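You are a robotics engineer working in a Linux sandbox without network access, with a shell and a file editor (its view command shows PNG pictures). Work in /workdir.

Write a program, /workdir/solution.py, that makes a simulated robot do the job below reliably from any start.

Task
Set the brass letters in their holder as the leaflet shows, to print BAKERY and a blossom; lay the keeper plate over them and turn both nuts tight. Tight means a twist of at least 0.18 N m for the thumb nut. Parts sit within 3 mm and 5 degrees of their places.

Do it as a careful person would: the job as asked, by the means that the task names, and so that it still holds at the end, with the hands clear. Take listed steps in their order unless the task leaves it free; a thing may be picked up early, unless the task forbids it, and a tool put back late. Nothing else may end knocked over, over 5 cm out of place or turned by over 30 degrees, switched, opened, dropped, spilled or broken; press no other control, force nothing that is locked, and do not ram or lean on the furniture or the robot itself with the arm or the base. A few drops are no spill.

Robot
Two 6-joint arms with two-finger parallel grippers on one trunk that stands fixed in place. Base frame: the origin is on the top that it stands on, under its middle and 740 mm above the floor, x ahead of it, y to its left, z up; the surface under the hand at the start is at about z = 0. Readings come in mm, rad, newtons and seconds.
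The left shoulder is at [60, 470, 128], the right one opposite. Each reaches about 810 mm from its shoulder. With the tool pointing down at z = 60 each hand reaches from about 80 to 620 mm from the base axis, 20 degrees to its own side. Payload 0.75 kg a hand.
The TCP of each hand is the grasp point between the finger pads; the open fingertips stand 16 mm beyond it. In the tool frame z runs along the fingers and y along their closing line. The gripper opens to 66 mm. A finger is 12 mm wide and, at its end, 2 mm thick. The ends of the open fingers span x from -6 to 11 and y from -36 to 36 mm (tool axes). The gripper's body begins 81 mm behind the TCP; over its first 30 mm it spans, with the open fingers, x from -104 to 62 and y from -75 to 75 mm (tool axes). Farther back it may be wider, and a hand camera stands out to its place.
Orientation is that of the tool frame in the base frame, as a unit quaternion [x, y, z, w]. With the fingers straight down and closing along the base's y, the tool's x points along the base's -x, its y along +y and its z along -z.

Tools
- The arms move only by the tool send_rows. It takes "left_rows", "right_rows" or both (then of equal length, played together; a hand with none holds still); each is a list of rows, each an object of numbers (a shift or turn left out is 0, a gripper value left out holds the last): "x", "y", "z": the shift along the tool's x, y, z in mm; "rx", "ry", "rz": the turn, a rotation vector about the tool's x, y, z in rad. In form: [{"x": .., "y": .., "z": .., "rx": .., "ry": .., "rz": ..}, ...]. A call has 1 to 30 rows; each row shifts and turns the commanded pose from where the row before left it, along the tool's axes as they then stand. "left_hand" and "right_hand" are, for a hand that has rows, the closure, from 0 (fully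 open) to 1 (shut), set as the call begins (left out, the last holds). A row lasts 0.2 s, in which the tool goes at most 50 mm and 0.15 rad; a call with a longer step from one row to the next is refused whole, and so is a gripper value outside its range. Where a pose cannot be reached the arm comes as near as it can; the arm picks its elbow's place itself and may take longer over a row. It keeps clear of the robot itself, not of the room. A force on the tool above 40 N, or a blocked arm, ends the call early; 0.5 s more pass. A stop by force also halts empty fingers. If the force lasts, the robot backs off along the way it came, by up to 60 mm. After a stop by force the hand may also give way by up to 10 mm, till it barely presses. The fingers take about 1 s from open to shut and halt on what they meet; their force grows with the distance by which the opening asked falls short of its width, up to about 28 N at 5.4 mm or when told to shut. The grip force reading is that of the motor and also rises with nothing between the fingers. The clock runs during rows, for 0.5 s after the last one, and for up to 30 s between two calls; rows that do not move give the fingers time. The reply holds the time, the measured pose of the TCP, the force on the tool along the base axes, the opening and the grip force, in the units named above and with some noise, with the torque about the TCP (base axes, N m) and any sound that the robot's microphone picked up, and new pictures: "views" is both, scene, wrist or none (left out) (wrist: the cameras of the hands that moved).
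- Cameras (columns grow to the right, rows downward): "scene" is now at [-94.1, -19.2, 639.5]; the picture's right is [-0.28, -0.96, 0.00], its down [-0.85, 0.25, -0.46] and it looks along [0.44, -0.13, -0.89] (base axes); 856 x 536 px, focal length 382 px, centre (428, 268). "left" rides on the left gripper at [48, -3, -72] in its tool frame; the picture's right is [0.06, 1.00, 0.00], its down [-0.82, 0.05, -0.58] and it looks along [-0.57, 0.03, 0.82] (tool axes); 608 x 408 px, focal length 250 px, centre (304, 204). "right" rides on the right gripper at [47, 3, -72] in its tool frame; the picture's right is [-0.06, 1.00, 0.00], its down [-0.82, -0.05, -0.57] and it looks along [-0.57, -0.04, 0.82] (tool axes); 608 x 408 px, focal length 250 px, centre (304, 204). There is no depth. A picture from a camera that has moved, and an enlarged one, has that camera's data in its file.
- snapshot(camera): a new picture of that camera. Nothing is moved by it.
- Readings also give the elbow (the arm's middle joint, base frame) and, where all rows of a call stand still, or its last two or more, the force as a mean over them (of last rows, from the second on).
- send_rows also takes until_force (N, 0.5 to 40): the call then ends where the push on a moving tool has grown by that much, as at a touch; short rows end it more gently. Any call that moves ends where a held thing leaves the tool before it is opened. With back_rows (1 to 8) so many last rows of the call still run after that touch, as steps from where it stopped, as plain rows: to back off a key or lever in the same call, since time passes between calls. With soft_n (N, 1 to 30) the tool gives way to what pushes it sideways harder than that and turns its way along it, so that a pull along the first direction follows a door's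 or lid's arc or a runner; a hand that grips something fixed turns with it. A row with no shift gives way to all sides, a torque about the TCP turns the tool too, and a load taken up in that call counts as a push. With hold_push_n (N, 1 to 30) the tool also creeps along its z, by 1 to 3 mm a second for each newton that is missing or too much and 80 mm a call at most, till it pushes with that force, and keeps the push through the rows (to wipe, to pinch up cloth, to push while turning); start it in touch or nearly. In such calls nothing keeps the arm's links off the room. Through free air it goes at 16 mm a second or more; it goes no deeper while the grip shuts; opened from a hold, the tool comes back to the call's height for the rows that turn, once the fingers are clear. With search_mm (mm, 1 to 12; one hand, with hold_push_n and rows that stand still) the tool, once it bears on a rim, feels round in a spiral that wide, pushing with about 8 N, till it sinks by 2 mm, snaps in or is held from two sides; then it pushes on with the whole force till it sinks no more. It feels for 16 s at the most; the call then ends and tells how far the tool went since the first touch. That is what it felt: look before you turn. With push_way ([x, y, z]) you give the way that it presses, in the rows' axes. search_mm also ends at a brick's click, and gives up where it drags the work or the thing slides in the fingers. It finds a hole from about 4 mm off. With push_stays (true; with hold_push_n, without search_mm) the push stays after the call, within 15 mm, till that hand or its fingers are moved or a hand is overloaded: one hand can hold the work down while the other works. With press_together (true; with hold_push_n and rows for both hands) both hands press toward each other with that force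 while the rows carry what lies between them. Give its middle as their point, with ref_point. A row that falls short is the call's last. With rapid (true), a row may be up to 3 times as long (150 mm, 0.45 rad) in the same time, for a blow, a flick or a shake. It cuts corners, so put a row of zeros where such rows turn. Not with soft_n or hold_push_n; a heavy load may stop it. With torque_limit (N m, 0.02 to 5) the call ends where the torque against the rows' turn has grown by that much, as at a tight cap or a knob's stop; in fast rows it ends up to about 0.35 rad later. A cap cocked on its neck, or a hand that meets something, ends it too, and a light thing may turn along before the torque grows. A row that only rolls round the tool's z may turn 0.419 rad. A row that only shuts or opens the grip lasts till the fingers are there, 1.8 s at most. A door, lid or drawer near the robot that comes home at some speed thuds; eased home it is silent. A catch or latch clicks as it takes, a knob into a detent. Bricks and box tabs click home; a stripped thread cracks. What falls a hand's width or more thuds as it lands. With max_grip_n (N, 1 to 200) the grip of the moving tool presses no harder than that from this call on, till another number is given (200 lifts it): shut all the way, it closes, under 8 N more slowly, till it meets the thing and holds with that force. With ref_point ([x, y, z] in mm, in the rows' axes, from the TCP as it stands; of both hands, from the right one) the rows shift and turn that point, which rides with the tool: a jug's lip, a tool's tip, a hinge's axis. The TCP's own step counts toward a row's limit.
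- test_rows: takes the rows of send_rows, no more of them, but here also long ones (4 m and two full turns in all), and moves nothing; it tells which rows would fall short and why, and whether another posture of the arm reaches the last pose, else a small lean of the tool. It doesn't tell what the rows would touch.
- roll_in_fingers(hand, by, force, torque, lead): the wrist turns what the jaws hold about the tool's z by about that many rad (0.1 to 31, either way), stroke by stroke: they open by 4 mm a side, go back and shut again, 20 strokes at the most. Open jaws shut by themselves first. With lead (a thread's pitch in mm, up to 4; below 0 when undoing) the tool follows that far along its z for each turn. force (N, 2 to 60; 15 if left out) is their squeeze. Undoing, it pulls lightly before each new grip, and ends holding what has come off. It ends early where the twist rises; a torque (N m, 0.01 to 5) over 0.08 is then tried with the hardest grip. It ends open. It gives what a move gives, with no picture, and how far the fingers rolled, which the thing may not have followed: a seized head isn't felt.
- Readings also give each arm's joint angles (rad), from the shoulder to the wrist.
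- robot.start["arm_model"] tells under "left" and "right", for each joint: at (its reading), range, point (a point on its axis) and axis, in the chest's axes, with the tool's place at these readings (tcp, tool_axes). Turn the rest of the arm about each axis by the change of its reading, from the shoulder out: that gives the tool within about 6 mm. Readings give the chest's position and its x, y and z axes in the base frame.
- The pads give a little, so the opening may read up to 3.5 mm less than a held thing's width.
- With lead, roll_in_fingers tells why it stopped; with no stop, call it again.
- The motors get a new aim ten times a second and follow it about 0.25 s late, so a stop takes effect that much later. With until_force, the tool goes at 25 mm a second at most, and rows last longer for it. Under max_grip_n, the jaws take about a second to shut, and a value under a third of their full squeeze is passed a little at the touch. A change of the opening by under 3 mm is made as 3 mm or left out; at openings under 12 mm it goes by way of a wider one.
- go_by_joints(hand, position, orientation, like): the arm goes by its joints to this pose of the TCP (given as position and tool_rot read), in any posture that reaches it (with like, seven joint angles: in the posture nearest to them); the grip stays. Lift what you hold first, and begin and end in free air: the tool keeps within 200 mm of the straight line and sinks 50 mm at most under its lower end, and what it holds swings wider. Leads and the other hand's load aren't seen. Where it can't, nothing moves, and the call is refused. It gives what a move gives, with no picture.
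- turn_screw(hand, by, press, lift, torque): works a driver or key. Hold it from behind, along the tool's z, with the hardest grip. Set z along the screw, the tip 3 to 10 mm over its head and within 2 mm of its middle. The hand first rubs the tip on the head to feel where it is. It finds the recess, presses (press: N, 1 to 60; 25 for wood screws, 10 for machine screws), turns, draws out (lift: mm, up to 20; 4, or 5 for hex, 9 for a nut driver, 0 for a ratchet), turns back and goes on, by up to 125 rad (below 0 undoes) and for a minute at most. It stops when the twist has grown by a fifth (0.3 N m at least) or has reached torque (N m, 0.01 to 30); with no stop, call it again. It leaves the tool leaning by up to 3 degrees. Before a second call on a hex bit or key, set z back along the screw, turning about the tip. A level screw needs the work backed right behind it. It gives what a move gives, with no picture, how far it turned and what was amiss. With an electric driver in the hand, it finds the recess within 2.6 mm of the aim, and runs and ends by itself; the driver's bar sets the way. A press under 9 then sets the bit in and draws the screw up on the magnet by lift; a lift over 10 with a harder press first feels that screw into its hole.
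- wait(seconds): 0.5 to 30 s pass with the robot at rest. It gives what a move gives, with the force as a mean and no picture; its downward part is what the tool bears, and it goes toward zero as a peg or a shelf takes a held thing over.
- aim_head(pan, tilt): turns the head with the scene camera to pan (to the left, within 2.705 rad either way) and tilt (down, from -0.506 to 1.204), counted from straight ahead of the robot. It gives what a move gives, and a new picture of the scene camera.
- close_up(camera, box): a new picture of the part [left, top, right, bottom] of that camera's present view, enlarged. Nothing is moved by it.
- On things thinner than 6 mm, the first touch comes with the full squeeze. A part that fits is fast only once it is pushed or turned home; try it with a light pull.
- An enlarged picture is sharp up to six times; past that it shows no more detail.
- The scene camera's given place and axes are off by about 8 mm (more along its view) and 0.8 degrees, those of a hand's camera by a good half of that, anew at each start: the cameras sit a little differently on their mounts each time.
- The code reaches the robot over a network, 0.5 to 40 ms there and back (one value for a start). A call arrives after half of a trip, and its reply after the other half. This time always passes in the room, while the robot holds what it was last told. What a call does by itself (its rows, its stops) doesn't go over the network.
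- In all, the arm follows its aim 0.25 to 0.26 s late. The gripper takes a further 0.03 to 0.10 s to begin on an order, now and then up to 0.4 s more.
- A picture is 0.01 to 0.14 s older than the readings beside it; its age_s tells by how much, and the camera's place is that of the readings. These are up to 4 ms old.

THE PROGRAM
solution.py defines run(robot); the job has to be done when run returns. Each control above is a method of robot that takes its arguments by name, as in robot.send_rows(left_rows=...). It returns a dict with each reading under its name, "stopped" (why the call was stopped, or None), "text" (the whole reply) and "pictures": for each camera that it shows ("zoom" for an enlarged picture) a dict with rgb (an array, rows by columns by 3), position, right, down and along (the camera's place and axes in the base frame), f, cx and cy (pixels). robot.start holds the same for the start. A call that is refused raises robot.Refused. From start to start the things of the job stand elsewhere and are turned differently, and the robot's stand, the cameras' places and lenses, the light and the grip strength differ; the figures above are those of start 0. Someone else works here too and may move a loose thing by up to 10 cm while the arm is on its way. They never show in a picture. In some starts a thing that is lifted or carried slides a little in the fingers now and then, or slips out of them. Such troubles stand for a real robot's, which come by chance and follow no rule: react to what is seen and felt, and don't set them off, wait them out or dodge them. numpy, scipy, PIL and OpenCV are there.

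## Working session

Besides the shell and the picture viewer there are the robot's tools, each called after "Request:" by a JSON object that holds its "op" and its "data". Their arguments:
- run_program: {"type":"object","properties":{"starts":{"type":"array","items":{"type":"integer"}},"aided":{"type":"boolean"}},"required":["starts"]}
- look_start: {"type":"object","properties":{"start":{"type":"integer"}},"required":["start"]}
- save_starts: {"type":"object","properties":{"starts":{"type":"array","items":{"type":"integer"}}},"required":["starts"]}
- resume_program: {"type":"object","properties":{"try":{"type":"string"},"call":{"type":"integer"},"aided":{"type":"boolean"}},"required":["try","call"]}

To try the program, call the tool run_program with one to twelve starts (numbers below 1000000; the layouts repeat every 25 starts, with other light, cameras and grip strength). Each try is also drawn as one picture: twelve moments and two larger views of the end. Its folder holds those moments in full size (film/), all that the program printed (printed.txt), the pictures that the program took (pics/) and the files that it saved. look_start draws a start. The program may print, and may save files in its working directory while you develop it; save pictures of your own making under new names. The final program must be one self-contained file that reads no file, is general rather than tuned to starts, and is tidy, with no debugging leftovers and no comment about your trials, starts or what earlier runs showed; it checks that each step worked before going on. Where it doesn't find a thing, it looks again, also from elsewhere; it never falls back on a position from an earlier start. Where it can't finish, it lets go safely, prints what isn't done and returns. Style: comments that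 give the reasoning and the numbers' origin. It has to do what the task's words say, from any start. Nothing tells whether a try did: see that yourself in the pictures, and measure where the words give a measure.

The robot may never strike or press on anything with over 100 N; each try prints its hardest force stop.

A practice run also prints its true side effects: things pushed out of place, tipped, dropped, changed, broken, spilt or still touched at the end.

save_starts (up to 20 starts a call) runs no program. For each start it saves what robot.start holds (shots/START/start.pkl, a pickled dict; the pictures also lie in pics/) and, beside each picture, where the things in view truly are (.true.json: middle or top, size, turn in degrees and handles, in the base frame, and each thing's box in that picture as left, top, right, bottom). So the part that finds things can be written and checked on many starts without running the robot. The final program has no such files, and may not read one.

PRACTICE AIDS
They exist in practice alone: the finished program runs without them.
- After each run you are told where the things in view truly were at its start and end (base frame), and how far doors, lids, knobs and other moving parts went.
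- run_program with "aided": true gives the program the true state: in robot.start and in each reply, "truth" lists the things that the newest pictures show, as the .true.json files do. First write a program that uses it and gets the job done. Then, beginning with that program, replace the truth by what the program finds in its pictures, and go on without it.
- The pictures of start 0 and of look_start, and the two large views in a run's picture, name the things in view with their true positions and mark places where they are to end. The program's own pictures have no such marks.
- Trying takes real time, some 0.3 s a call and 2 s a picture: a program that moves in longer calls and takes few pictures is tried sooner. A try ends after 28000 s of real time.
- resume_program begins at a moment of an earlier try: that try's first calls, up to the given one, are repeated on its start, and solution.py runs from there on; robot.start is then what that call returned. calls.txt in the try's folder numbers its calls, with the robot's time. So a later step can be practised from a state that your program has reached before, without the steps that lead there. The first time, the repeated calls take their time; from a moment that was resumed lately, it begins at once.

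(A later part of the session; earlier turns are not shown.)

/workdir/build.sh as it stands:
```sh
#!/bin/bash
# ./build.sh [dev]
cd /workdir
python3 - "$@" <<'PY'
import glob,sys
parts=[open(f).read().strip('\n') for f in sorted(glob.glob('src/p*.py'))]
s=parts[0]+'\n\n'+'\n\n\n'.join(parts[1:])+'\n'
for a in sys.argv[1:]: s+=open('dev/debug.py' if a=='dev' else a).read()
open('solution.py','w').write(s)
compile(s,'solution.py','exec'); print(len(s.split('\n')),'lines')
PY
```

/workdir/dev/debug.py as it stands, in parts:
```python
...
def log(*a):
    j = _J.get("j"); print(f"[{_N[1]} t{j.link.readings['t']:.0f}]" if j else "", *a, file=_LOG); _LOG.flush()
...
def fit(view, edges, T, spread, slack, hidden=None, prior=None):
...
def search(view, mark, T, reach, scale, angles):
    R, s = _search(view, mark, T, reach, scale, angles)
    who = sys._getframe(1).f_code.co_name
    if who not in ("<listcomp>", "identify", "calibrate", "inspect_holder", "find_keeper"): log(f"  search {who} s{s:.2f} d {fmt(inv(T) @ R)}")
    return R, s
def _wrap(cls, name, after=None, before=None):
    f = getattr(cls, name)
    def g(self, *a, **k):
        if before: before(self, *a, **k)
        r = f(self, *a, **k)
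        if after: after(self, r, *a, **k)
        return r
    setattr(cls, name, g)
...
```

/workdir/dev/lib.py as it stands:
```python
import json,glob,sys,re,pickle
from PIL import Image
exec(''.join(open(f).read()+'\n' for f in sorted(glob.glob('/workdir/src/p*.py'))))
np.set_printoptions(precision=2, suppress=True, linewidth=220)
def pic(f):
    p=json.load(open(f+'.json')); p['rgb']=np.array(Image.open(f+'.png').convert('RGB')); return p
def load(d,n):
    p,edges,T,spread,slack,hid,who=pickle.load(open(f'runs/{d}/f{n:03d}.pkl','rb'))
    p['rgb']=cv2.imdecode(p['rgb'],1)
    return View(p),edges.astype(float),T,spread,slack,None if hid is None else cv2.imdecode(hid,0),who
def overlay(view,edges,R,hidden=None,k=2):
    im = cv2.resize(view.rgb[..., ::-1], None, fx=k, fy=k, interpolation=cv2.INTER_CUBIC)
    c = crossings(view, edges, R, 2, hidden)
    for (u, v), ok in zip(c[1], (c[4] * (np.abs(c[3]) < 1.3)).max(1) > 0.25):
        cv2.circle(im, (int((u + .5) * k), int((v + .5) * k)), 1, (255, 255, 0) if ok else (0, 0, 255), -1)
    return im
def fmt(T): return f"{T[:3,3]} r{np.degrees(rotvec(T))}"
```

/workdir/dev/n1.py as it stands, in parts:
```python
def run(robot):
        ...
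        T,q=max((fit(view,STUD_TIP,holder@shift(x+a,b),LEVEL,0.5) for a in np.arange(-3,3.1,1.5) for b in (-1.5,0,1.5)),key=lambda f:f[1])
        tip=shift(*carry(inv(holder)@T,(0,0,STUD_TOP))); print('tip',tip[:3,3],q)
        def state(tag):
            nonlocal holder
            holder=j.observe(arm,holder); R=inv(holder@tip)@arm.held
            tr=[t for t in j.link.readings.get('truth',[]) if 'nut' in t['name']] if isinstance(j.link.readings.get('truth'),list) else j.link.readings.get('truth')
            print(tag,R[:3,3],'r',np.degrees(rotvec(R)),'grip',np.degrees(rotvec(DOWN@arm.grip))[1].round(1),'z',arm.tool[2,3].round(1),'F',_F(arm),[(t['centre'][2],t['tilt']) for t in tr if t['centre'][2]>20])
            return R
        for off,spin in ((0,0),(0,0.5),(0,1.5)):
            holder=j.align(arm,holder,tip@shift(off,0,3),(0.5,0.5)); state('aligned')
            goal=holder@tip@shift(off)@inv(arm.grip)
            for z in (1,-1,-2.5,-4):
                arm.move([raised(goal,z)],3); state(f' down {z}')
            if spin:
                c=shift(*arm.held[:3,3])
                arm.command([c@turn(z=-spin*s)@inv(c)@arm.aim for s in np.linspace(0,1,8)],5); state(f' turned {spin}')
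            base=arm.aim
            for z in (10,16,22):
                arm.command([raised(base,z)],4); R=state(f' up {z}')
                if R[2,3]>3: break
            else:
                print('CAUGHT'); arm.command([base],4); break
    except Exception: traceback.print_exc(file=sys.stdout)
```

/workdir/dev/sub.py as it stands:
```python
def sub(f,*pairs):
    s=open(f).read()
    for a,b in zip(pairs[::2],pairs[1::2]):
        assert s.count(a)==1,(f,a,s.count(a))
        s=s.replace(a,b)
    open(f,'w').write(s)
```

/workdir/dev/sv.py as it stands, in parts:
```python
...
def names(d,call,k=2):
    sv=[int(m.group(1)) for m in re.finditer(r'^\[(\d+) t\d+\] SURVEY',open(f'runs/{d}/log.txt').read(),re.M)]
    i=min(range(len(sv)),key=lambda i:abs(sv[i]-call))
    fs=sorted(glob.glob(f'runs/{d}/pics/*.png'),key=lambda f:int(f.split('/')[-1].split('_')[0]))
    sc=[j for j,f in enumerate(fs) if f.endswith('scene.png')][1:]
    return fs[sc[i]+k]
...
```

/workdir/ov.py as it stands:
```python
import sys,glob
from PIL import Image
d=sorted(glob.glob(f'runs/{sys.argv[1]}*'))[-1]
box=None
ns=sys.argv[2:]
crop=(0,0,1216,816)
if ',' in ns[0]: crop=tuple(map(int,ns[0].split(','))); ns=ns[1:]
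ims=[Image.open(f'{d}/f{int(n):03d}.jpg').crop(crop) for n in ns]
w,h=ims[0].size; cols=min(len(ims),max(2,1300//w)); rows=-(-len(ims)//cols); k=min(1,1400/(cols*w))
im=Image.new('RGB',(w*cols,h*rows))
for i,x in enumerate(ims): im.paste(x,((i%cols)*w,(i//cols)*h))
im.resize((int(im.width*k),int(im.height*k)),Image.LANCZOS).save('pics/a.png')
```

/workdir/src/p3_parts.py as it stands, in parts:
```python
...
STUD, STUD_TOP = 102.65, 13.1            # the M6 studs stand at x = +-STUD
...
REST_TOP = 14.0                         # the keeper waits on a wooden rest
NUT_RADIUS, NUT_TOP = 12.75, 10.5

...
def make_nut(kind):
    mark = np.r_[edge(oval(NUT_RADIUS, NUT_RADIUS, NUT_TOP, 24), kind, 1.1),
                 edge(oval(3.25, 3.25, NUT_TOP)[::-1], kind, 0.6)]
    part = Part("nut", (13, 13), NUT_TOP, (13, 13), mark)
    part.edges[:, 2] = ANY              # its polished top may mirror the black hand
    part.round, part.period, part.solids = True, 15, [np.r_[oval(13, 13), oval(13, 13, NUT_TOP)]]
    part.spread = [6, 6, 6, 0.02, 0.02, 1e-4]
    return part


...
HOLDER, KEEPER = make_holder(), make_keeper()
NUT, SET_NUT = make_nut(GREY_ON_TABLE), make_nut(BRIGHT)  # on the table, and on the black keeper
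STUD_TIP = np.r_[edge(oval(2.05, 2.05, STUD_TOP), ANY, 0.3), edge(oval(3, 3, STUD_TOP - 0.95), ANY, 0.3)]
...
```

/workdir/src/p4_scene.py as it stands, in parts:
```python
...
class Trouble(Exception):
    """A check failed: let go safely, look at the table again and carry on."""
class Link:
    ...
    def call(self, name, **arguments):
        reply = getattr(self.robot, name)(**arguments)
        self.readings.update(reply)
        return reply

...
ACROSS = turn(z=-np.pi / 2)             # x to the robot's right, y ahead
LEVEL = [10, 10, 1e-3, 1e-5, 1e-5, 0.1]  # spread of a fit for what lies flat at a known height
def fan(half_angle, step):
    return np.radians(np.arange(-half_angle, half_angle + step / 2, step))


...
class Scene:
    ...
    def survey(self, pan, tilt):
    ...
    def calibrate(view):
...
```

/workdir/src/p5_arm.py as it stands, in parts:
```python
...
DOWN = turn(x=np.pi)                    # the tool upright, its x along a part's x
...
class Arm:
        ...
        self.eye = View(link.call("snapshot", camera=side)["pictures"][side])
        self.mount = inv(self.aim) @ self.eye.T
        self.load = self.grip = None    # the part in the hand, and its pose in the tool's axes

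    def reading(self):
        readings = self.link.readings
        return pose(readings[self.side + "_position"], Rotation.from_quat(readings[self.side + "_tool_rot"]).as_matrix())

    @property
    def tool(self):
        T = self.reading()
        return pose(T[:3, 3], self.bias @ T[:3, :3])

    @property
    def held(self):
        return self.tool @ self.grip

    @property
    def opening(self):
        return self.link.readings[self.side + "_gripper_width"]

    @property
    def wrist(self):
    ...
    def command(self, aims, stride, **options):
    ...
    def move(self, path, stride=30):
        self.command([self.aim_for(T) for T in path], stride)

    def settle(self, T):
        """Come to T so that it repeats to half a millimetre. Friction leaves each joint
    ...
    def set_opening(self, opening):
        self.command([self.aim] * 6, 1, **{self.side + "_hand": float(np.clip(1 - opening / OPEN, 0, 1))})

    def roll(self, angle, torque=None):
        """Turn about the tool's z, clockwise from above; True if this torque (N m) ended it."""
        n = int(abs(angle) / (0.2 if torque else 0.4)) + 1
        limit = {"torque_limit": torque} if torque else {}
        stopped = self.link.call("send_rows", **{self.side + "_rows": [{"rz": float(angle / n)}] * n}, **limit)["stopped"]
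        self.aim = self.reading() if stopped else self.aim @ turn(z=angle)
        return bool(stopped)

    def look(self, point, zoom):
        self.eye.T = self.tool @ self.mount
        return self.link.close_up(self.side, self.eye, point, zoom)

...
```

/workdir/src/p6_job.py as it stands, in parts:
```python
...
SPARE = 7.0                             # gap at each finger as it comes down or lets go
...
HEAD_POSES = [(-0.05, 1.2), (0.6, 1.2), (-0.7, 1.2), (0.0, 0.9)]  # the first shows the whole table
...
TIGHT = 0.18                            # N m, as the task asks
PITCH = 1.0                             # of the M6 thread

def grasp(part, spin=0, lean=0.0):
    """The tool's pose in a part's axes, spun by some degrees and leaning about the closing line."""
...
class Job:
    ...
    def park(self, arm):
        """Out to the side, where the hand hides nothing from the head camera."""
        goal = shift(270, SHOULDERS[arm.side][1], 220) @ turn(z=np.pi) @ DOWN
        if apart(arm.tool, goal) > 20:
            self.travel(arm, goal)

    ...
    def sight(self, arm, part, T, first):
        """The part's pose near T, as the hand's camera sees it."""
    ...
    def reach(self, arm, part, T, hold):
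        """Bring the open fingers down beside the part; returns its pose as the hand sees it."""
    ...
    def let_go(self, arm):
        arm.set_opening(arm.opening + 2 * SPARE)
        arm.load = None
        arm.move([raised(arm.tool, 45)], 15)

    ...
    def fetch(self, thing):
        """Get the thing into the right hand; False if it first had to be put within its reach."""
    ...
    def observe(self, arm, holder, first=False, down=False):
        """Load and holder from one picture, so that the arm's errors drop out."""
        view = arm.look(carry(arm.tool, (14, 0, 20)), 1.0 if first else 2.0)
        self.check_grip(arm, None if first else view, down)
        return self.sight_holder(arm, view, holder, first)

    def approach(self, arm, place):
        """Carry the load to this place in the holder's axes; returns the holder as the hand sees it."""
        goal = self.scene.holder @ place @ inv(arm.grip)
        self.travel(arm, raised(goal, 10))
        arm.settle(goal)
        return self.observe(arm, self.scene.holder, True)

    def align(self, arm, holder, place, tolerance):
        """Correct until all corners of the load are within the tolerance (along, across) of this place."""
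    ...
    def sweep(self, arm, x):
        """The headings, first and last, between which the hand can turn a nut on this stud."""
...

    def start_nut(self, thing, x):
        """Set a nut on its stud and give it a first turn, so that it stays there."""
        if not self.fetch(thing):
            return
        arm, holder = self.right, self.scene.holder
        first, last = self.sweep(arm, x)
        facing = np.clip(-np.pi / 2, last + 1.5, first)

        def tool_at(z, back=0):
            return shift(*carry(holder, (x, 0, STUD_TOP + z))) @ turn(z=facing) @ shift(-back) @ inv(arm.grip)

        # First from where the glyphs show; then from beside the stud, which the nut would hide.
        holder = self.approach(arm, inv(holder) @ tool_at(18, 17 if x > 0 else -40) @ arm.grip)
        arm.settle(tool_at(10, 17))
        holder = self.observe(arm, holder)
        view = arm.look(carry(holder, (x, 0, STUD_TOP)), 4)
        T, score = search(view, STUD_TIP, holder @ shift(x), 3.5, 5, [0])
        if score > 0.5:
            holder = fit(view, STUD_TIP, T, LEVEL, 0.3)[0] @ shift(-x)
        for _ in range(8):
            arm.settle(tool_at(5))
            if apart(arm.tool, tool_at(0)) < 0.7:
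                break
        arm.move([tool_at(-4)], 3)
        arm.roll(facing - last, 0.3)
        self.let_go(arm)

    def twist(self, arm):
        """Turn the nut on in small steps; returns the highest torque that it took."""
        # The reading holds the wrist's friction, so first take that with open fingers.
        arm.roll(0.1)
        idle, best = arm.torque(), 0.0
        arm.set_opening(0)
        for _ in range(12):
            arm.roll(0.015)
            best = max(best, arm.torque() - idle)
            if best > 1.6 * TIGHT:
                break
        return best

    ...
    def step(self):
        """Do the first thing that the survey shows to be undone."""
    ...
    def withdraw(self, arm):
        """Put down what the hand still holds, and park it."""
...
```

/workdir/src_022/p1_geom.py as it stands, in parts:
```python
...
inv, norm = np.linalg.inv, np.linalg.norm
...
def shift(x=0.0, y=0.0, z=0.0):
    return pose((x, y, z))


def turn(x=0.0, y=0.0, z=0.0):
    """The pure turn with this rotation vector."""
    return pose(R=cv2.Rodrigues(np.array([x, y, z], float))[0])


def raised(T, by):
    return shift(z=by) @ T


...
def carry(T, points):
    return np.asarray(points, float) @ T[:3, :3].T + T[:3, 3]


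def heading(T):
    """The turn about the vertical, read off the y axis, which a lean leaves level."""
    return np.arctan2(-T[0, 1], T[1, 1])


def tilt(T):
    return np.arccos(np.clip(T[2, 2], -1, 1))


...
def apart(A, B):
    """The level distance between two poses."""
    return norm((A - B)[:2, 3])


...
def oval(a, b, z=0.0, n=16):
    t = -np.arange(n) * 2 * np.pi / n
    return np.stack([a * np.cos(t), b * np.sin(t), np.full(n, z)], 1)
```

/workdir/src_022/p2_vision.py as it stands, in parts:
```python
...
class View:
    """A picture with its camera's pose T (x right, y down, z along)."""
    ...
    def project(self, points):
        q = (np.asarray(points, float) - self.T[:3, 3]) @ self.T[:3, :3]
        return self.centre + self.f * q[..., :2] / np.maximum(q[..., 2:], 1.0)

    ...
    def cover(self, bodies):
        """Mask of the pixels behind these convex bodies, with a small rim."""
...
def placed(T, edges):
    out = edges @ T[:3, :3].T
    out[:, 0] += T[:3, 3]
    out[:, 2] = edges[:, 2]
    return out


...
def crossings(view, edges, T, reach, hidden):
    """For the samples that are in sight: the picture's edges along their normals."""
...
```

```bash
cd /workdir && head -8 runs/026_start5/printed.txt; grep -m3 "tip\|PICK" runs/026_start5/log.txt; awk '/level.*load/' runs/026_start5/log.txt | head -12 | cut -c1-150; grep "settle\|move" runs/026_start5/log.txt | sed -n 10,24p | cut -c1-140
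```

```text
tip [103.4   0.4  13.1] 0.875
aligned [-0.2  0.1  3. ] r [ 0.  -0.4  0. ] grip -0.9 z 56.7 F [-0.2  0.7  1.4] [(40.0, 1)]
 down 1 [-0.2 -0.   2.2] r [ 0.3 -0.6  0.1] grip -1.5 z 56.2 F [-0.2  2.2  8.1] [(39.0, 2)]
 down -1 [-1.3  0.   0.9] r [ 0.3 -2.   0.1] grip -3.1 z 55.8 F [-0.2  0.2 10.1] [(39.0, 5)]
 down -2.5 [-3.5  0.2 -1.9] r [ 0.4 -3.2  0.1] grip -4.6 z 55.2 F [ 0.7 -0.7 12.7] [(39.0, 9)]
 down -4 [-1.8 -0.1  0. ] r [  0.2 -13.1  -0. ] grip -14.7 z 54.2 F [-0.3 -0.9 13.4] [(38.0, 15)]
 up 10 [ 2.6 -1.   1.3] r [ -0.3 -15.7   0. ] grip -16.4 z 54.4 F [-0.2  2.6 -2.8] [(39.0, 17)]
 up 16 [ 7.8 -1.9  6.4] r [ -0.5 -17.2   0.2] grip -16.9 z 58.7 F [ 0.5  0.2 -4.2] [(43.0, 18)]
[25 t734] PICK right nut [ 146.8 -338.7    0. ] h-101.6 tilt[-0. -0.] hold [-1.5  0.  19.5] r[-0.  0.  0.]
[39 t766]   level [ 108.8 -107.1   22.1] h-90.1 tilt[0. 0.] bias [-0.  -0.2 -0.7] load [88.7  1.8 28.7] r[ 0.1 -0.4 -1.2]
[41 t768]   level [ 108.9 -107.1   21.9] h-90.1 tilt[0. 0.] bias [-0.  -0.3 -0.7] load [85.3  0.  23.2] r[0.1 0.3 0.2]
[44 t770]   level [ 109.3 -106.    20.8] h-90.1 tilt[ 0. -0.] bias [-0.  -0.3 -0.8] load [105.2   0.5  16.6] r[ 0.3 -0.1  0.3]
[46 t772]   level [ 109.8 -105.4   20.6] h-90.1 tilt[0. 0.] bias [-0.1 -0.3 -0.9] load [105.9  -0.5  15.3] r[ 0.1 -1.   0.1]
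[48 t774]   level [ 109.3 -105.5   20.8] h-90.1 tilt[0. 0.] bias [-0.1 -0.3 -0.9] load [103.    1.4  15.4] r[-0.  -0.2  0.2]
[50 t776]   level [ 109.4 -105.4   20.7] h-90.1 tilt[0. 0.] bias [-0.1 -0.3 -0.8] load [103.2   0.5  16.1] r[ 0.  -0.3  0. ]
[51 t776]   level [ 109.5 -105.4   20.8] h-90.1 tilt[0. 0.] bias [-0.1 -0.3 -0.8] load [103.2   0.5  16.1] r[ 0.  -0.4  0. ]
[53 t777]   level [ 109.5 -105.4   20.9] h-90.1 tilt[0. 0.] bias [-0.1 -0.3 -0.9] load [103.2   0.4  15.3] r[ 0.3 -0.6  0.1]
[55 t778]   level [ 109.4 -105.4   20.8] h-90.1 tilt[0. 0.] bias [-0.1 -0.3 -0.9] load [102.1   0.4  14. ] r[ 0.3 -2.   0.1]
[57 t779]   level [ 109.3 -105.5   20.9] h-90.1 tilt[0. 0.] bias [-0.2 -0.3 -0.7] load [99.9  0.6 11.2] r[ 0.4 -3.2  0.1]
[59 t780]   level [ 109.3 -105.3   20.8] h-90.1 tilt[0. 0.] bias [-0.2 -0.3 -0.8] load [101.6   0.3  13.1] r[  0.2 -13.1  -0. ]
[61 t781]   level [ 109.4 -105.5   20.8] h-90.1 tilt[-0. -0.] bias [-0.2 -0.3 -0.9] load [106.   -0.6  14.4] r[ -0.3 -15.7   0. ]
[45 t772]  settle right [ 109.5 -208.6   56.6] err [-0.4 -0.8 -0.6] r[-0.1 -0.   0.2] lead [-9.2  1.9 -0.7] F[1.  1.6 0.6]
[47 t774]  settle right [ 110.1 -207.3   56.8] err [ 0.6  0.5 -0.6] r[ 0.1 -0.   0.2] lead [-10.2   0.8  -0.6] F[2.  0.9 0.8]
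[49 t776]  settle right [ 109.6 -207.3   56.9] err [ 0.3  0.4 -0.2] r[-0.1  0.  -0.1] lead [-10.    0.8  -0.7] F[-0.2  0.7  1.4]
[52 t777]  move right [ 109.8 -207.2   54.7] err [-0.1  0.2  1.5] r[ 0.  -0.1  0.2] F[-0.2  2.2  8.1]
[54 t778]  move right [ 109.8 -207.2   52.7] err [-0.2  0.8  3.1] r[ 0.3 -0.1  0.1] F[-0.2  0.2 10.1]
[56 t779]  move right [ 109.8 -207.2   51.2] err [-0.3  1.5  4. ] r[ 0.6 -0.1 -0. ] F[ 0.7 -0.7 12.7]
[58 t780]  move right [ 109.8 -207.2   49.7] err [-0.4  2.8  4.5] r[ 0.7 -0.1  0.1] F[-0.3 -0.9 13.4]
[64 t784]  settle right [ 109.6 -211.    55.8] err [ 0.4 -0.   1. ] r[ 0.2  0.3 -0.1] lead [-10.3   1.3  -1.8] F[ 0.1 -0.3  1.9]
[66 t787]  settle right [ 109.9 -212.7   57.3] err [-0.1  0.4  0.3] r[ 0.2  0.1 -0. ] lead [-9.8  0.8 -1.2] F[0.2 0.2 2.4]
[69 t788]  move right [ 110.1 -212.7   55.4] err [ 0.6 -0.7 -0. ] r[-0.2 -0.3  0.2] F[1.6 0.7 1.9]
[71 t788]  move right [ 110.1 -212.7   53.4] err [1.  0.6 2. ] r[ 0.1 -0.4  0.3] F[ 0.3 -2.5  9.6]
[73 t789]  move right [ 110.1 -212.7   51.9] err [1.1 0.9 3.2] r[ 0.3 -0.6  0.3] F[ 0.4 -4.7 12.8]
[75 t790]  move right [ 110.1 -212.7   50.4] err [1.  2.4 4.7] r[ 0.6 -0.5  0.6] F[ 0.  -2.6 11.6]
[83 t797]  settle right [ 109.6 -214.2   55.3] err [-0.8 -0.   0.4] r[ 0.2 -0.1  0.4] lead [-9.3  0.9 -1.5] F[ 0.8 -0.5  1.7]
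[85 t800]  settle right [ 110.5 -215.2   56.1] err [-0.  -0.5 -0.2] r[ 0.1 -0.2  0.5] lead [-9.8  1.5 -1.1] F[ 0.7 -1.3  1.1]
```

```bash
cd /workdir && cat > dev/n2.py <<'E'
exec(open('dev/lib.py').read())
ims=[]
for d,c0,x in (('022_start15',660,-STUD),('022_start5',1330,-STUD),('022_start5',640,STUD),('022_start3',600,STUD)):
    L=open(f'runs/{d}/log.txt').read()
    ns=[int(n) for c,n in re.findall(r'\[(\d+) t\d+\]   fit(\d+) sight ',L) if int(c)>c0][:3]
    for n in ns:
        v,e,T,sp,sl,h,who=load(d,n); T,q=fit(v,e,T,sp,sl,h)
        hid=np.maximum(h,v.cover([carry(T,NUT.solids[0])]))
        ray=T[:3,3]-v.T[:3,3]; best=None
        for a in fan(6,3):
          for k in (0,3,6):
            K0=shift(*(T[:3,3]+ray/norm(ray)*k))@ACROSS@turn(z=a)@shift(-x,0,-5)
            # turn about the stud
            E=placed(shift(-x),KEEPER.edges)
            K,qk=fit(v,E,K0@shift(x),[5,5,8,.003,.003,.05],1.5,hid)
            if best is None or qk>best[1]: best=K,qk
        K,qk=best; R=inv(K)@T
        top=carry(T,(0,0,NUT_TOP)); cam=v.T[:3,3]; s=(K[2,3]+5+NUT_TOP-cam[2])/(top[2]-cam[2])
        out=[]
        for sel,r0 in ((norm(e[:,0,:2],axis=1)>8,NUT_RADIUS),(norm(e[:,0,:2],axis=1)<8,3.25)):
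            c=crossings(v,e[sel],T,3,h); off=c[3][np.arange(len(c[3])),c[4].argmax(1)]
            out.append(r0*s+np.median(off)*norm(top-cam)/v.f)
        print(d,n,round(q,2),round(qk,2),'nut in keeper',R[:3,3],'scale',round(s,4),np.array(out))
    u=(v.project(top)*4).astype(int); ims.append(cv2.resize(v.rgb[...,::-1],None,fx=4,fy=4,interpolation=cv2.INTER_CUBIC)[u[1]-450:u[1]+330,u[0]-370:u[0]+370])
cv2.imwrite('pics/a.png',np.hstack(ims[:2]))
E
python3 dev/n2.py
```

```text
022_start15 142 0.88 0.66 nut in keeper [ 0.62  1.81 11.  ] scale 1.0546 [13.45  3.41]
022_start15 143 0.9 0.64 nut in keeper [ 0.7   2.23 10.54] scale 1.0589 [13.5   3.41]
022_start15 144 0.95 0.69 nut in keeper [0.7  2.19 9.65] scale 1.0602 [13.52  3.42]
022_start5 207 0.91 0.72 nut in keeper [-0.23 -0.65  9.45] scale 1.0393 [13.25  3.41]
022_start5 208 0.93 0.67 nut in keeper [-0.16 -0.76  7.94] scale 1.0327 [13.17  3.38]
022_start5 209 0.86 0.77 nut in keeper [-1.5  -1.9   4.45] scale 0.9929 [12.66  3.24]
022_start5 133 0.9 0.88 nut in keeper [-2.2   1.79  8.41] scale 1.0439 [13.32  3.42]
022_start5 134 0.94 0.63 nut in keeper [-1.46  3.    7.1 ] scale 1.0258 [13.08  3.34]
022_start5 135 0.89 0.67 nut in keeper [-1.78  3.01 10.06] scale 1.0544 [13.45  3.42]
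022_start3 133 0.92 0.72 nut in keeper [-2.3   2.08  8.74] scale 1.0478 [13.34  3.38]
022_start3 134 0.94 0.6 nut in keeper [-2.36  2.24  8.88] scale 1.0493 [13.38  3.39]
```

View /workdir/pics/a.png

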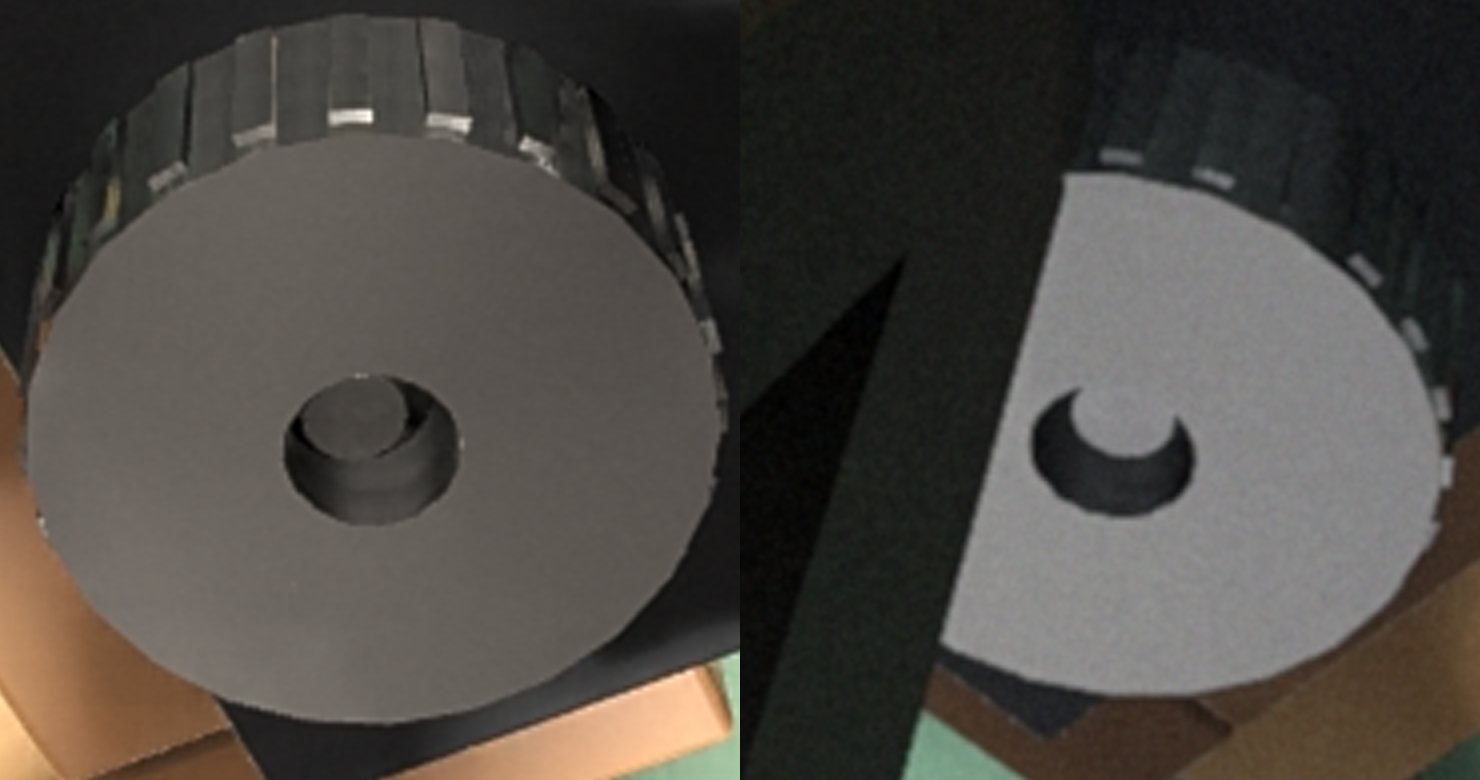

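```bash
cd /workdir && grep "^\[5[01] \|^\[67 \|^\[86 " runs/026_start5/log.txt | grep fit | cut -c1-80; cat > dev/n3.py <<'E'
exec(open('dev/lib.py').read())
sys.path.insert(0,'dev'); import sv
from scipy.ndimage import map_coordinates
for d,c in (('022_start5',1464),('022_start15',662),('022_start15',916)):
    V=View(pic(sorted(glob.glob(f'runs/{d}/pics/*scene.png'))[1][:-4])); C=Scene.calibrate(V)
    V=View(pic(sv.names(d,c,0)[:-4])); V.T=V.T@C
    Z=View(pic(sv.names(d,c,2)[:-4]),V.T)
    H=search(Z,HOLDER.mark,shift(110,-85,21)@ACROSS,40,1,fan(3,1))[0]; H=fit(Z,HOLDER.mark,H,LEVEL,2)[0]
    cs=[]
    for x in (STUD,-STUD):
        T=search(Z,SET_NUT.mark,H@shift(x,0,5.5),4,2,[0])[0]; T=fit(Z,SET_NUT.mark,T,LEVEL,.7)[0]; cs.append(T)
        g=Z.rgb.mean(2); rs=[]
        for a in np.arange(0,360,7.5):
            r=np.arange(10,16,.05); P=carry(T,np.c_[r*np.cos(np.radians(a)),r*np.sin(np.radians(a)),0*r+10.5]); uv=Z.project(P)
            p=map_coordinates(g,uv.T[::-1],order=1); lo=p[85:].min(); k=np.argmax(p<(p[:30].mean()+lo)/2); rs.append(r[k])
        rs=np.array(rs); print(d,round(p[:30].mean()),((rs[:24]+rs[24:])/2).round(1))
    print(apart(*cs))
E
python3 dev/n3.py; python3 ov.py 026_start5 200,100,1000,700 15 16
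```

```text
[50 t776]   fit14 check_grip q1.00 d [ 0.1 -0.   0.1] r[ 0.  -0.2 -0. ]
[50 t776]   fit15 sight_holder q0.97 d [-0.1  0.3 -0.1] r[-0.   0.  -0.1]
[51 t776]   fit16 check_grip q1.00 d [0.1 0.  0.1] r[ 0.  -0.1  0. ]
[51 t776]   fit17 sight_holder q0.99 d [0.  0.1 0.1] r[-0.  0. -0.]
[67 t787]   fit32 check_grip q1.00 d [-0.1  0.  -0.1] r[-0.   0.1 -0. ]
[67 t787]   fit33 sight_holder q0.92 d [-0.1  0.  -0. ] r[-0.   0.   0.1]
[86 t800]   fit52 check_grip q1.00 d [-0.1 -0.  -0.1] r[-0.   0.1  0. ]
[86 t800]   fit53 sight_holder q0.91 d [ 0.1 -0.2  0. ] r[0.2 0.  0.1]
022_start5 230 [13.  13.1 13.1 13.1 13.  13.2 13.1 13.2 13.2 13.1 13.1 13.2 13.1 13.5 13.1 13.4 13.1 13.4 13.3 13.3 13.3 13.3 13.1 13.2]
022_start5 255 [13.2 13.4 13.1 13.5 13.1 13.6 13.1 13.6 13.1 13.6 13.2 13.2 13.  13.6 13.1 13.6 13.1 13.6 13.1 13.6 13.1 13.6 13.1 13.6]
205.4653964845135
022_start15 254 [13.2 13.6 13.1 13.5 13.2 13.1 13.1 13.4 13.1 13.2 13.5 13.1 13.  13.1 13.1 13.3 13.4 13.3 13.3 13.2 13.2 13.4 13.1 13.5]
022_start15 255 [13.3 13.7 13.2 13.4 13.3 13.4 13.3 13.5 13.2 13.6 13.1 13.4 13.1 13.5 13.  13.  13.  13.5 13.  13.3 13.4 13.4 13.5 13.2]
205.0371905959078
022_start15 255 [13.2 13.6 13.  13.5 13.  13.1 13.1 13.1 13.  13.1 13.1 13.2 13.5 13.2 13.1 13.3 13.4 13.3 13.3 13.4 13.4 13.4 13.2 13.5]
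022_start15 255 [13.4 13.6 13.7 13.4 13.4 13.3 13.5 13.1 13.6 13.1 13.5 13.1 13.  13.3 13.2 13.1 13.2 13.5 13.2 13.1 13.4 13.5 13.4 13.6]
205.61030667554726
```

View /workdir/pics/a.png

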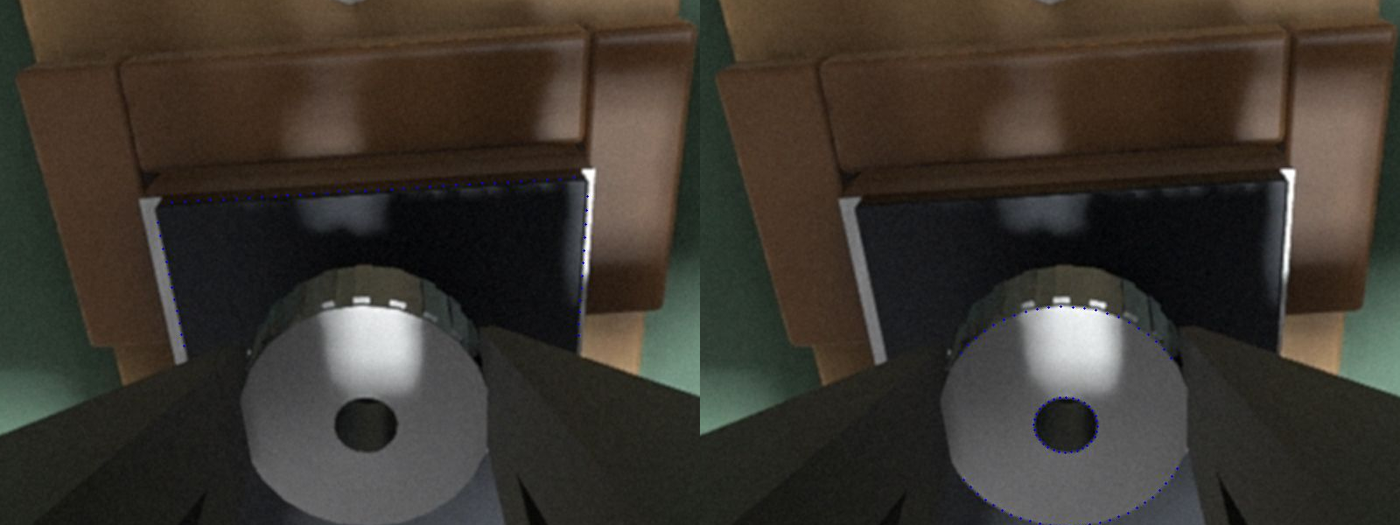

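```bash
cd /workdir && python3 - <<'E'
exec(open('dev/sub.py').read())
sub('src/p3_parts.py','NUT_RADIUS, NUT_TOP = 12.75, 10.5','NUT_RADIUS, NUT_TOP = 13.05, 10.5','oval(3.25, 3.25, NUT_TOP)','oval(3.3, 3.3, NUT_TOP)')
sub('dev/n1.py','((0,0),(0,0.5),(0,1.5))','((0,0),(0.8,0),(-0.8,0),(0,0.4),(0,1.0),(0,2))','for z in (1,-1,-2.5,-4):','for z in (0,-1.5,-3):','for z in (10,16,22):','for z in (11,15):',"if R[2,3]>3: break","if R[2,3]>1: break")
E
./build.sh dev dev/n1.py
```

```text
1326 lines
```

Request:
{"op": "resume_program", "data": {"try": "022_start5", "call": 482, "aided": true}}

```text
start 5: the program ran to its end; ended at 803 s after 96 calls; force stops 0; side effects: type nut1 is still touched; picture: runs/027_start5/film.png
truly, at the start (base frame, mm): letter b block middle [75.0, 175.0, 12.0], turned -163.0 degrees; letter a block middle [0.0, -235.0, 12.0], turned 19.0 degrees; letter k block middle [107.0, 62.0, 12.0], turned 84.0 degrees; letter e block middle [-27.0, 105.0, 12.0], turned -88.0 degrees; letter r block middle [193.0, -278.0, 12.0], turned 33.0 degrees; letter y block middle [172.0, 98.0, 12.0], turned 98.0 degrees; blossom block middle [188.0, -493.0, 12.0], turned -161.0 degrees; keeper plate middle [214.0, -118.0, 17.0], turned -86.0 degrees; thumb nut middle [96.0, 124.0, 5.0], turned 81.0 degrees; thumb nut middle [147.0, -338.0, 5.0], turned -3.0 degrees; leaflet middle [458.0, 700.0, 133.0], turned -90.0 degrees; gold foil reel middle [510.0, -440.0, 50.0], turned 90.0 degrees; silver foil reel middle [490.0, -520.0, 30.0], turned 90.0 degrees; leaflet middle [414.0, -66.0, 133.0], turned -80.0 degrees
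truly, at the end (base frame, mm): letter b block middle [109.0, -170.0, 26.0], turned -90.0 degrees; letter a block middle [109.0, -151.0, 26.0], turned -90.0 degrees; letter k block middle [109.0, -131.0, 26.0], turned -90.0 degrees; letter e block middle [109.0, -112.0, 26.0], turned -90.0 degrees; letter r block middle [109.0, -93.0, 26.0], turned -90.0 degrees; letter y block middle [109.0, -73.0, 26.0], turned -90.0 degrees; blossom block middle [109.0, -53.0, 26.0], turned -90.0 degrees; keeper plate middle [109.0, -111.0, 24.0], turned -90.0 degrees; thumb nut middle [96.0, 124.0, 5.0], turned 81.0 degrees; thumb nut middle [109.0, -213.0, 37.0], turned -34.0 degrees; type holder middle [109.0, -110.0, 20.0], turned -90.0 degrees; keeper rest middle [213.0, -120.0, 7.0], turned -86.0 degrees; letter f block middle [30.0, -380.0, 12.0], turned -85.0 degrees; cake slice blank right side middle [167.0, 643.0, 1.0], turned to -0.0 degrees (shut 90.0, open 0.0); letter p block middle [20.0, 80.0, 12.0], turned -86.0 degrees; leaflet middle [458.0, 700.0, 133.0], turned -90.0 degrees
truly, parts that move: cake slice blank right side turns from 90 (shut) to 0 (open) degrees: -0 at the start, -0 to -0 on the way, -0 at the end; cake slice blank right ear turns from 107 (shut) to 0 (open) degrees: -0 at the start, -0 to -0 on the way, -0 at the end
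tip [103.6   0.2  13.1] 0.8303571428571429
aligned [0.2 0.3 4.1] r [-0.   0.1  0. ] grip 0.2 z 57.1 F [0.5 1.2 1.6] [(42.0, 1)]
 down 0 [0.1 0.1 0.3] r [0.1 0.1 0. ] grip 0.2 z 53.5 F [ 1.7 -0.1  1.3] [(39.0, 1)]
 down -1.5 [ 0.1 -0.2 -0.8] r [0.3 0.1 0.1] grip 0.2 z 52.1 F [-0.5 -0.8  7.4] [(38.0, 0)]
 down -3 [ 0.1 -0.2 -0.8] r [0.5 0.1 0.1] grip 0.2 z 52.0 F [ 0.1 -2.6 12.2] [(38.0, 0)]
 up 11 [ 5.1 -1.1  1.9] r [ 0.4 -1.2  0.3] grip 0.3 z 54.8 F [ 2.   0.1 -3.1] [(40.0, 1)]
aligned [ 0.5 -0.   2.8] r [ 0.2 -0.1  0.5] grip 0.3 z 55.9 F [1.1 0.2 2.1] [(41.0, 1)]
 down 0 [ 0.9 -0.1  0.4] r [ 0.2 -0.1  0.4] grip 0.1 z 53.8 F [ 0.5 -0.4  1.8] [(39.0, 1)]
 down -1.5 [ 1.  -0.1 -1.1] r [0.4 0.  0.5] grip 0.3 z 52.0 F [-0.2 -0.6  6.3] [(38.0, 0)]
 down -3 [ 1.  -0.1 -1.1] r [0.5 0.1 0.5] grip 0.4 z 52.0 F [ 0.1 -1.1 11.7] [(38.0, 0)]
 up 11 [ 4.8 -1.   1.9] r [ 0.3 -0.9  0.5] grip 0.4 z 54.8 F [-0.2  1.6 -3.4] [(40.0, 1)]
aligned [-0.6 -0.1  3.1] r [ 0.2 -0.5 -0.1] grip 0.5 z 56.3 F [ 0.4 -0.2  1.1] [(42.0, 1)]
 down 0 [ 1.2 -0.1 -0.8] r [ 0.2 -0.2  0.4] grip 0.5 z 52.3 F [ 0.1  1.3 -1.6] [(38.0, 0)]
 down -1.5 [ 1.2 -0.1 -1. ] r [ 0.3 -0.2  0.4] grip 0.5 z 52.1 F [-0.2  0.3  2.5] [(38.0, 0)]
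 down -3 [ 1.2 -0.1 -1. ] r [ 0.4 -0.1  0.3] grip 0.5 z 52.1 F [ 0.1 -1.8  8.3] [(38.0, 0)]
 up 11 [ 4.6 -1.   2. ] r [ 0.3 -0.8  0.4] grip 0.7 z 55.1 F [-0.2  2.6 -3.6] [(40.0, 1)]
aligned [0.4 0.2 2.1] r [0.2 0.2 0.2] grip 0.7 z 55.4 F [0.5 0.9 1.4] [(41.0, 1)]
 down 0 [ 1.1 -0.  -1.1] r [ 0.2 -0.2  0.3] grip 0.9 z 52.4 F [-0.1 -1.1  1.3] [(38.0, 0)]
 down -1.5 [ 1.1 -0.1 -1.1] r [ 0.3 -0.1  0.4] grip 1.0 z 52.3 F [0.  0.2 3.2] [(38.0, 0)]
 down -3 [ 1.1 -0.1 -1.2] r [ 0.4 -0.1  0.4] grip 1.0 z 52.2 F [-0.1 -3.1 11.8] [(38.0, 0)]
 turned 0.4 [ 0.9 -0.2 -1.2] r [  0.6   0.1 -21.5] grip 1.3 z 51.4 F [-1.3 -6.7 15.3] [(37.0, 0)]
 up 11 [ 0.8 -0.2 -1.2] r [  0.7   0.2 -21.9] grip 1.4 z 51.5 F [  2.1   3.3 -10.5] [(38.0, 0)]
 up 15 [ 0.7 -0.2 -1.2] r [  0.7  -0.  -22. ] grip 1.3 z 54.6 F [  2.3   7.2 -15. ] [(40.0, 1)]
CAUGHT
```

```bash
cd /workdir && cat > /tmp/e.py <<'E'
exec(open('dev/sub.py').read())
s=open('src/p6_job.py').read()
a=s.index('    def start_nut(self'); b=s.index('    def twist(self')
s=s[:a]+'''    def sight_stud(self, arm, holder, x):
        """The place of a stud's tip in the holder's axes, as this hand sees both."""
        view = arm.look(carry(holder, (x, 0, STUD_TOP)), 4)
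        T, quality = max((fit(view, STUD_TIP, holder @ shift(x + a, b), LEVEL, 0.5)
                          for a in np.arange(-4.5, 5, 1.5) for b in (-1.5, 0, 1.5)), key=lambda f: f[1])
        if quality < 0.58:
            raise Trouble("the stud's tip is not in sight")
        return shift(*carry(inv(holder) @ T, (0, 0, STUD_TOP)))

    def catches(self, arm, holder, tip):
        """Lower the nut on the stud and turn it a little; True if it then stands a light pull."""
        def height():
            return (inv(self.observe(arm, holder) @ tip) @ arm.held)[2, 3]

        # It sinks by 1.1 mm to the thread; the rest of the way presses it there with some 8 N.
        arm.move([holder @ tip @ shift(z=-2.7) @ inv(arm.grip)], 3)
        axis = shift(*arm.held[:3, 3])
        arm.command([axis @ turn(z=-a) @ inv(axis) @ arm.aim for a in np.arange(0.1, FIRST_TURN, 0.1)], 3)
        before, down, level = height(), arm.aim, arm.tool[2, 3]
        # The first 8 mm or so of a lift only take up the joints' friction, which reads as 4 N.
        for lift in range(8, 25, 2):
            arm.command([raised(down, lift)], 4)
            if arm.tool[2, 3] > level + 2.5 or arm.lift > 9:
                break
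        caught = height() < min(before + 1.2, 0.5)
        arm.command([raised(down, 2 if caught else 30)], 6)
        return caught

    def start_nut(self, thing, x):
        """Set a nut on its stud and give it a first turn, so that it stays there."""
        if not self.fetch(thing):
            return
        arm = self.right
        first, last = self.sweep(arm, x)
        facing = turn(z=np.clip(-np.pi / 2, last + FIRST_TURN, first) - heading(self.scene.holder))
        # First from where the glyphs show; then from beside the stud, which the nut would hide.
        holder = self.approach(arm, shift(x - np.sign(x) * 30, 0, STUD_TOP + 18) @ facing)
        arm.settle(holder @ shift(x, 0, STUD_TOP + 10) @ facing @ shift(-17) @ inv(arm.grip))
        holder = self.observe(arm, holder)
        tip = self.sight_stud(arm, holder, x) @ facing
        # The chamfer takes the nut from 1.2 mm off; if it didn't, try round about.
        for aside in ((0.4, 0), (0.4, 0), (1.6, 0), (-0.8, 0), (0.4, 1.2), (0.4, -1.2)):
            holder = self.align(arm, holder, tip @ shift(*aside, 3), (0.5, 0.5))
            if self.catches(arm, holder, tip @ shift(*aside)):
                return self.let_go(arm)
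            if tilt(DOWN @ arm.grip) > 0.1:
                raise Trouble("the nut has tilted in the fingers")
        raise Trouble("the nut doesn't catch its thread")

'''+s[b:]
s=s.replace('''PITCH = 1.0 ''','''FIRST_TURN = 1.2                        # a third of it already takes a nut into its thread
PITCH = 1.0 ''')
open('src/p6_job.py','w').write(s)
sub('src/p5_arm.py','''    @property
    def wrist(self):''','''    @property
    def lift(self):
        """The force with which the hand pulls upward."""
        return -self.link.readings[self.side + "_ft_force"][2]

    @property
    def wrist(self):''')
E
python3 /tmp/e.py; cat >> dev/debug.py <<'E'
_wrap(Job, "catches", lambda s, r, arm, h, tip: log(f"NUT catch {r}"))
_wrap(Job, "sight_stud", lambda s, r, arm, h, x: log(f"NUT tip {r[:3,3]}"))
E
cat > dev/n4.py <<'E'

def run(robot):
    j=_J["j"]=Job(robot); arm=j.right
    try:
        for a in (j.left,j.right): j.park(a); a.calibrate()
        x=STUD
        for _ in range(4):
            j.withdraw(j.left); j.withdraw(j.right); j.scene.survey(*HEAD_POSES[0])
            if x in j.scene.nuts: break
            j.step()
        def yaw():
            arm.look(arm.tool[:3,3],2)
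            return [(t['yaw'],t['centre'][2]) for t in j.link.readings['truth'] if 'nut' in t['name'] and t['centre'][2]>20]
        hold=grasp(SET_NUT); first,last=j.sweep(arm,x)
        T = j.reach(arm, SET_NUT, shift(*j.scene.nuts[x][:3, 3]) @ turn(z=first), hold)
        start=arm.wrist
        for _ in range(12):
            arm.set_opening(0)
            seated = arm.roll(first - last - (arm.wrist - start), 0.1)
            sunk = PITCH * (arm.wrist - start) / (2 * np.pi)
            arm.set_opening(2 * NUT_RADIUS + 2 * SPARE)
            arm.roll(start - arm.wrist)
            arm.command([raised(arm.aim, -sunk)], 5)
            T = j.sight(arm, SET_NUT, raised(T, -sunk), False)
            print(seated,round(sunk,2),(arm.tool-T@hold)[:3,3],T[2,3].round(1),yaw())
            if seated and T[2,3]<28.5: break
            if apart(arm.tool, T @ hold) > 3 or not -2.5<(arm.tool - T @ hold)[2, 3] < 1.5:
                arm.move([raised(arm.tool, 30)], 15)
                T = j.reach(arm, SET_NUT, T, hold)
        arm.move([raised(arm.tool, 30)], 15)
        for dx,lims in ((0,(0.14,0.18,0.22,0.26,0.3,0.36)),(2.8,(0.22,0.26,0.3,0.36))):
          for lim in lims:
            h=hold@shift(-dx)
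            T = j.reach(arm, SET_NUT, shift(*T[:3,3])@turn(z=first-1), h)
            arm.set_opening(0); w=arm.wrist; f=j.link.readings['right_finger_force']
            r=j.link.call('send_rows',right_rows=[{'rz':0.02}]*25,torque_limit=lim,ref_point=[1.5+dx,0.,0.])
            arm.aim=arm.reading() if r['stopped'] else arm.aim@turn(z=.5)
            print(dx,lim,f,bool(r['stopped']),round(arm.wrist-w,2),r['right_torque'][2],yaw(),(r['stopped'] or '')[29:75])
            j.let_go(arm)
    except Exception: traceback.print_exc(file=sys.stdout)
E
./build.sh dev dev/n4.py
```

```text
1360 lines
```

Request:
{"op": "resume_program", "data": {"try": "022_start5", "call": 482, "aided": true}}

```text
start 5: the program ran to its end; ended at 1112 s after 248 calls; force stops 0; side effects: none; picture: runs/028_start5/film.png
truly, at the start (base frame, mm): letter b block middle [75.0, 175.0, 12.0], turned -163.0 degrees; letter a block middle [0.0, -235.0, 12.0], turned 19.0 degrees; letter k block middle [107.0, 62.0, 12.0], turned 84.0 degrees; letter e block middle [-27.0, 105.0, 12.0], turned -88.0 degrees; letter r block middle [193.0, -278.0, 12.0], turned 33.0 degrees; letter y block middle [172.0, 98.0, 12.0], turned 98.0 degrees; blossom block middle [188.0, -493.0, 12.0], turned -161.0 degrees; keeper plate middle [214.0, -118.0, 17.0], turned -86.0 degrees; thumb nut middle [96.0, 124.0, 5.0], turned 81.0 degrees; thumb nut middle [147.0, -338.0, 5.0], turned -3.0 degrees; leaflet middle [458.0, 700.0, 133.0], turned -90.0 degrees; gold foil reel middle [510.0, -440.0, 50.0], turned 90.0 degrees; silver foil reel middle [490.0, -520.0, 30.0], turned 90.0 degrees; leaflet middle [414.0, -66.0, 133.0], turned -80.0 degrees
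truly, at the end (base frame, mm): letter b block middle [109.0, -171.0, 26.0], turned -90.0 degrees; letter a block middle [109.0, -152.0, 26.0], turned -90.0 degrees; letter k block middle [109.0, -131.0, 26.0], turned -90.0 degrees; letter e block middle [109.0, -112.0, 26.0], turned -90.0 degrees; letter r block middle [110.0, -93.0, 26.0], turned -90.0 degrees; letter y block middle [110.0, -73.0, 26.0], turned -90.0 degrees; blossom block middle [110.0, -53.0, 26.0], turned -90.0 degrees; keeper plate middle [109.0, -112.0, 24.0], turned -90.0 degrees; thumb nut middle [96.0, 124.0, 5.0], turned 81.0 degrees; thumb nut middle [109.0, -213.0, 32.0], turned -24.0 degrees; type holder middle [110.0, -111.0, 20.0], turned -90.0 degrees; keeper rest middle [213.0, -120.0, 7.0], turned -86.0 degrees; letter f block middle [30.0, -380.0, 12.0], turned -85.0 degrees; cake slice blank right side middle [167.0, 643.0, 1.0], turned to -0.0 degrees (shut 90.0, open 0.0); letter p block middle [20.0, 80.0, 12.0], turned -86.0 degrees; leaflet middle [458.0, 700.0, 133.0], turned -90.0 degrees
truly, parts that move: cake slice blank right side turns from 90 (shut) to 0 (open) degrees: -0 at the start, -0 to -0 on the way, -0 at the end; cake slice blank right ear turns from 107 (shut) to 0 (open) degrees: -0 at the start, -0 to -0 on the way, -0 at the end
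False 0.86 [-0.7 -0.7 -0.4] 32.0 [(-12.0, 37.0)]
False 0.86 [ 0.8 -0.7 -0.8] 31.1 [(39.0, 36.0)]
False 0.86 [ 1.   0.5 -1.2] 30.1 [(92.0, 35.0)]
False 0.86 [ 0.5  0.4 -1.5] 29.6 [(146.0, 34.0)]
False 0.86 [ 0.7  0.  -1.5] 28.4 [(-162.0, 33.0)]
False 0.86 [ 0.8  0.4 -1.7] 27.7 [(-111.0, 32.0)]
True 0.72 [ 1.3  1.  -1.6] 26.9 [(-10.0, 32.0)]
0 0.14 33.0 True 0.1 0.0 [(-15.0, 32.0)] : the torque grew by the amount asked; the com
0 0.18 32.7 True 0.02 -0.28 [(-17.0, 32.0)] : the torque grew by the amount asked; the com
0 0.22 33.1 True 0.04 -0.23 [(-17.0, 32.0)] : the torque grew by the amount asked; the com
0 0.26 33.5 True 0.09 -0.07 [(-19.0, 32.0)] : the torque grew by the amount asked; the com
0 0.3 33.0 True 0.13 0.04 [(-20.0, 32.0)] : the torque grew by the amount asked; the com
0 0.36 32.4 False 0.47 0.29 [(-23.0, 32.0)] 
2.8 0.22 33.1 True 0.14 -0.03 [(-23.0, 32.0)] : the torque grew by the amount asked; the com
2.8 0.26 33.0 True 0.15 -0.03 [(-23.0, 32.0)] ): the torque grew by the amount asked; the co
2.8 0.3 33.0 True 0.19 -0.18 [(-24.0, 32.0)] ): the torque grew by the amount asked; the co
2.8 0.36 33.0 True 0.21 -0.02 [(-24.0, 32.0)] ): the torque grew by the amount asked; the co
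```

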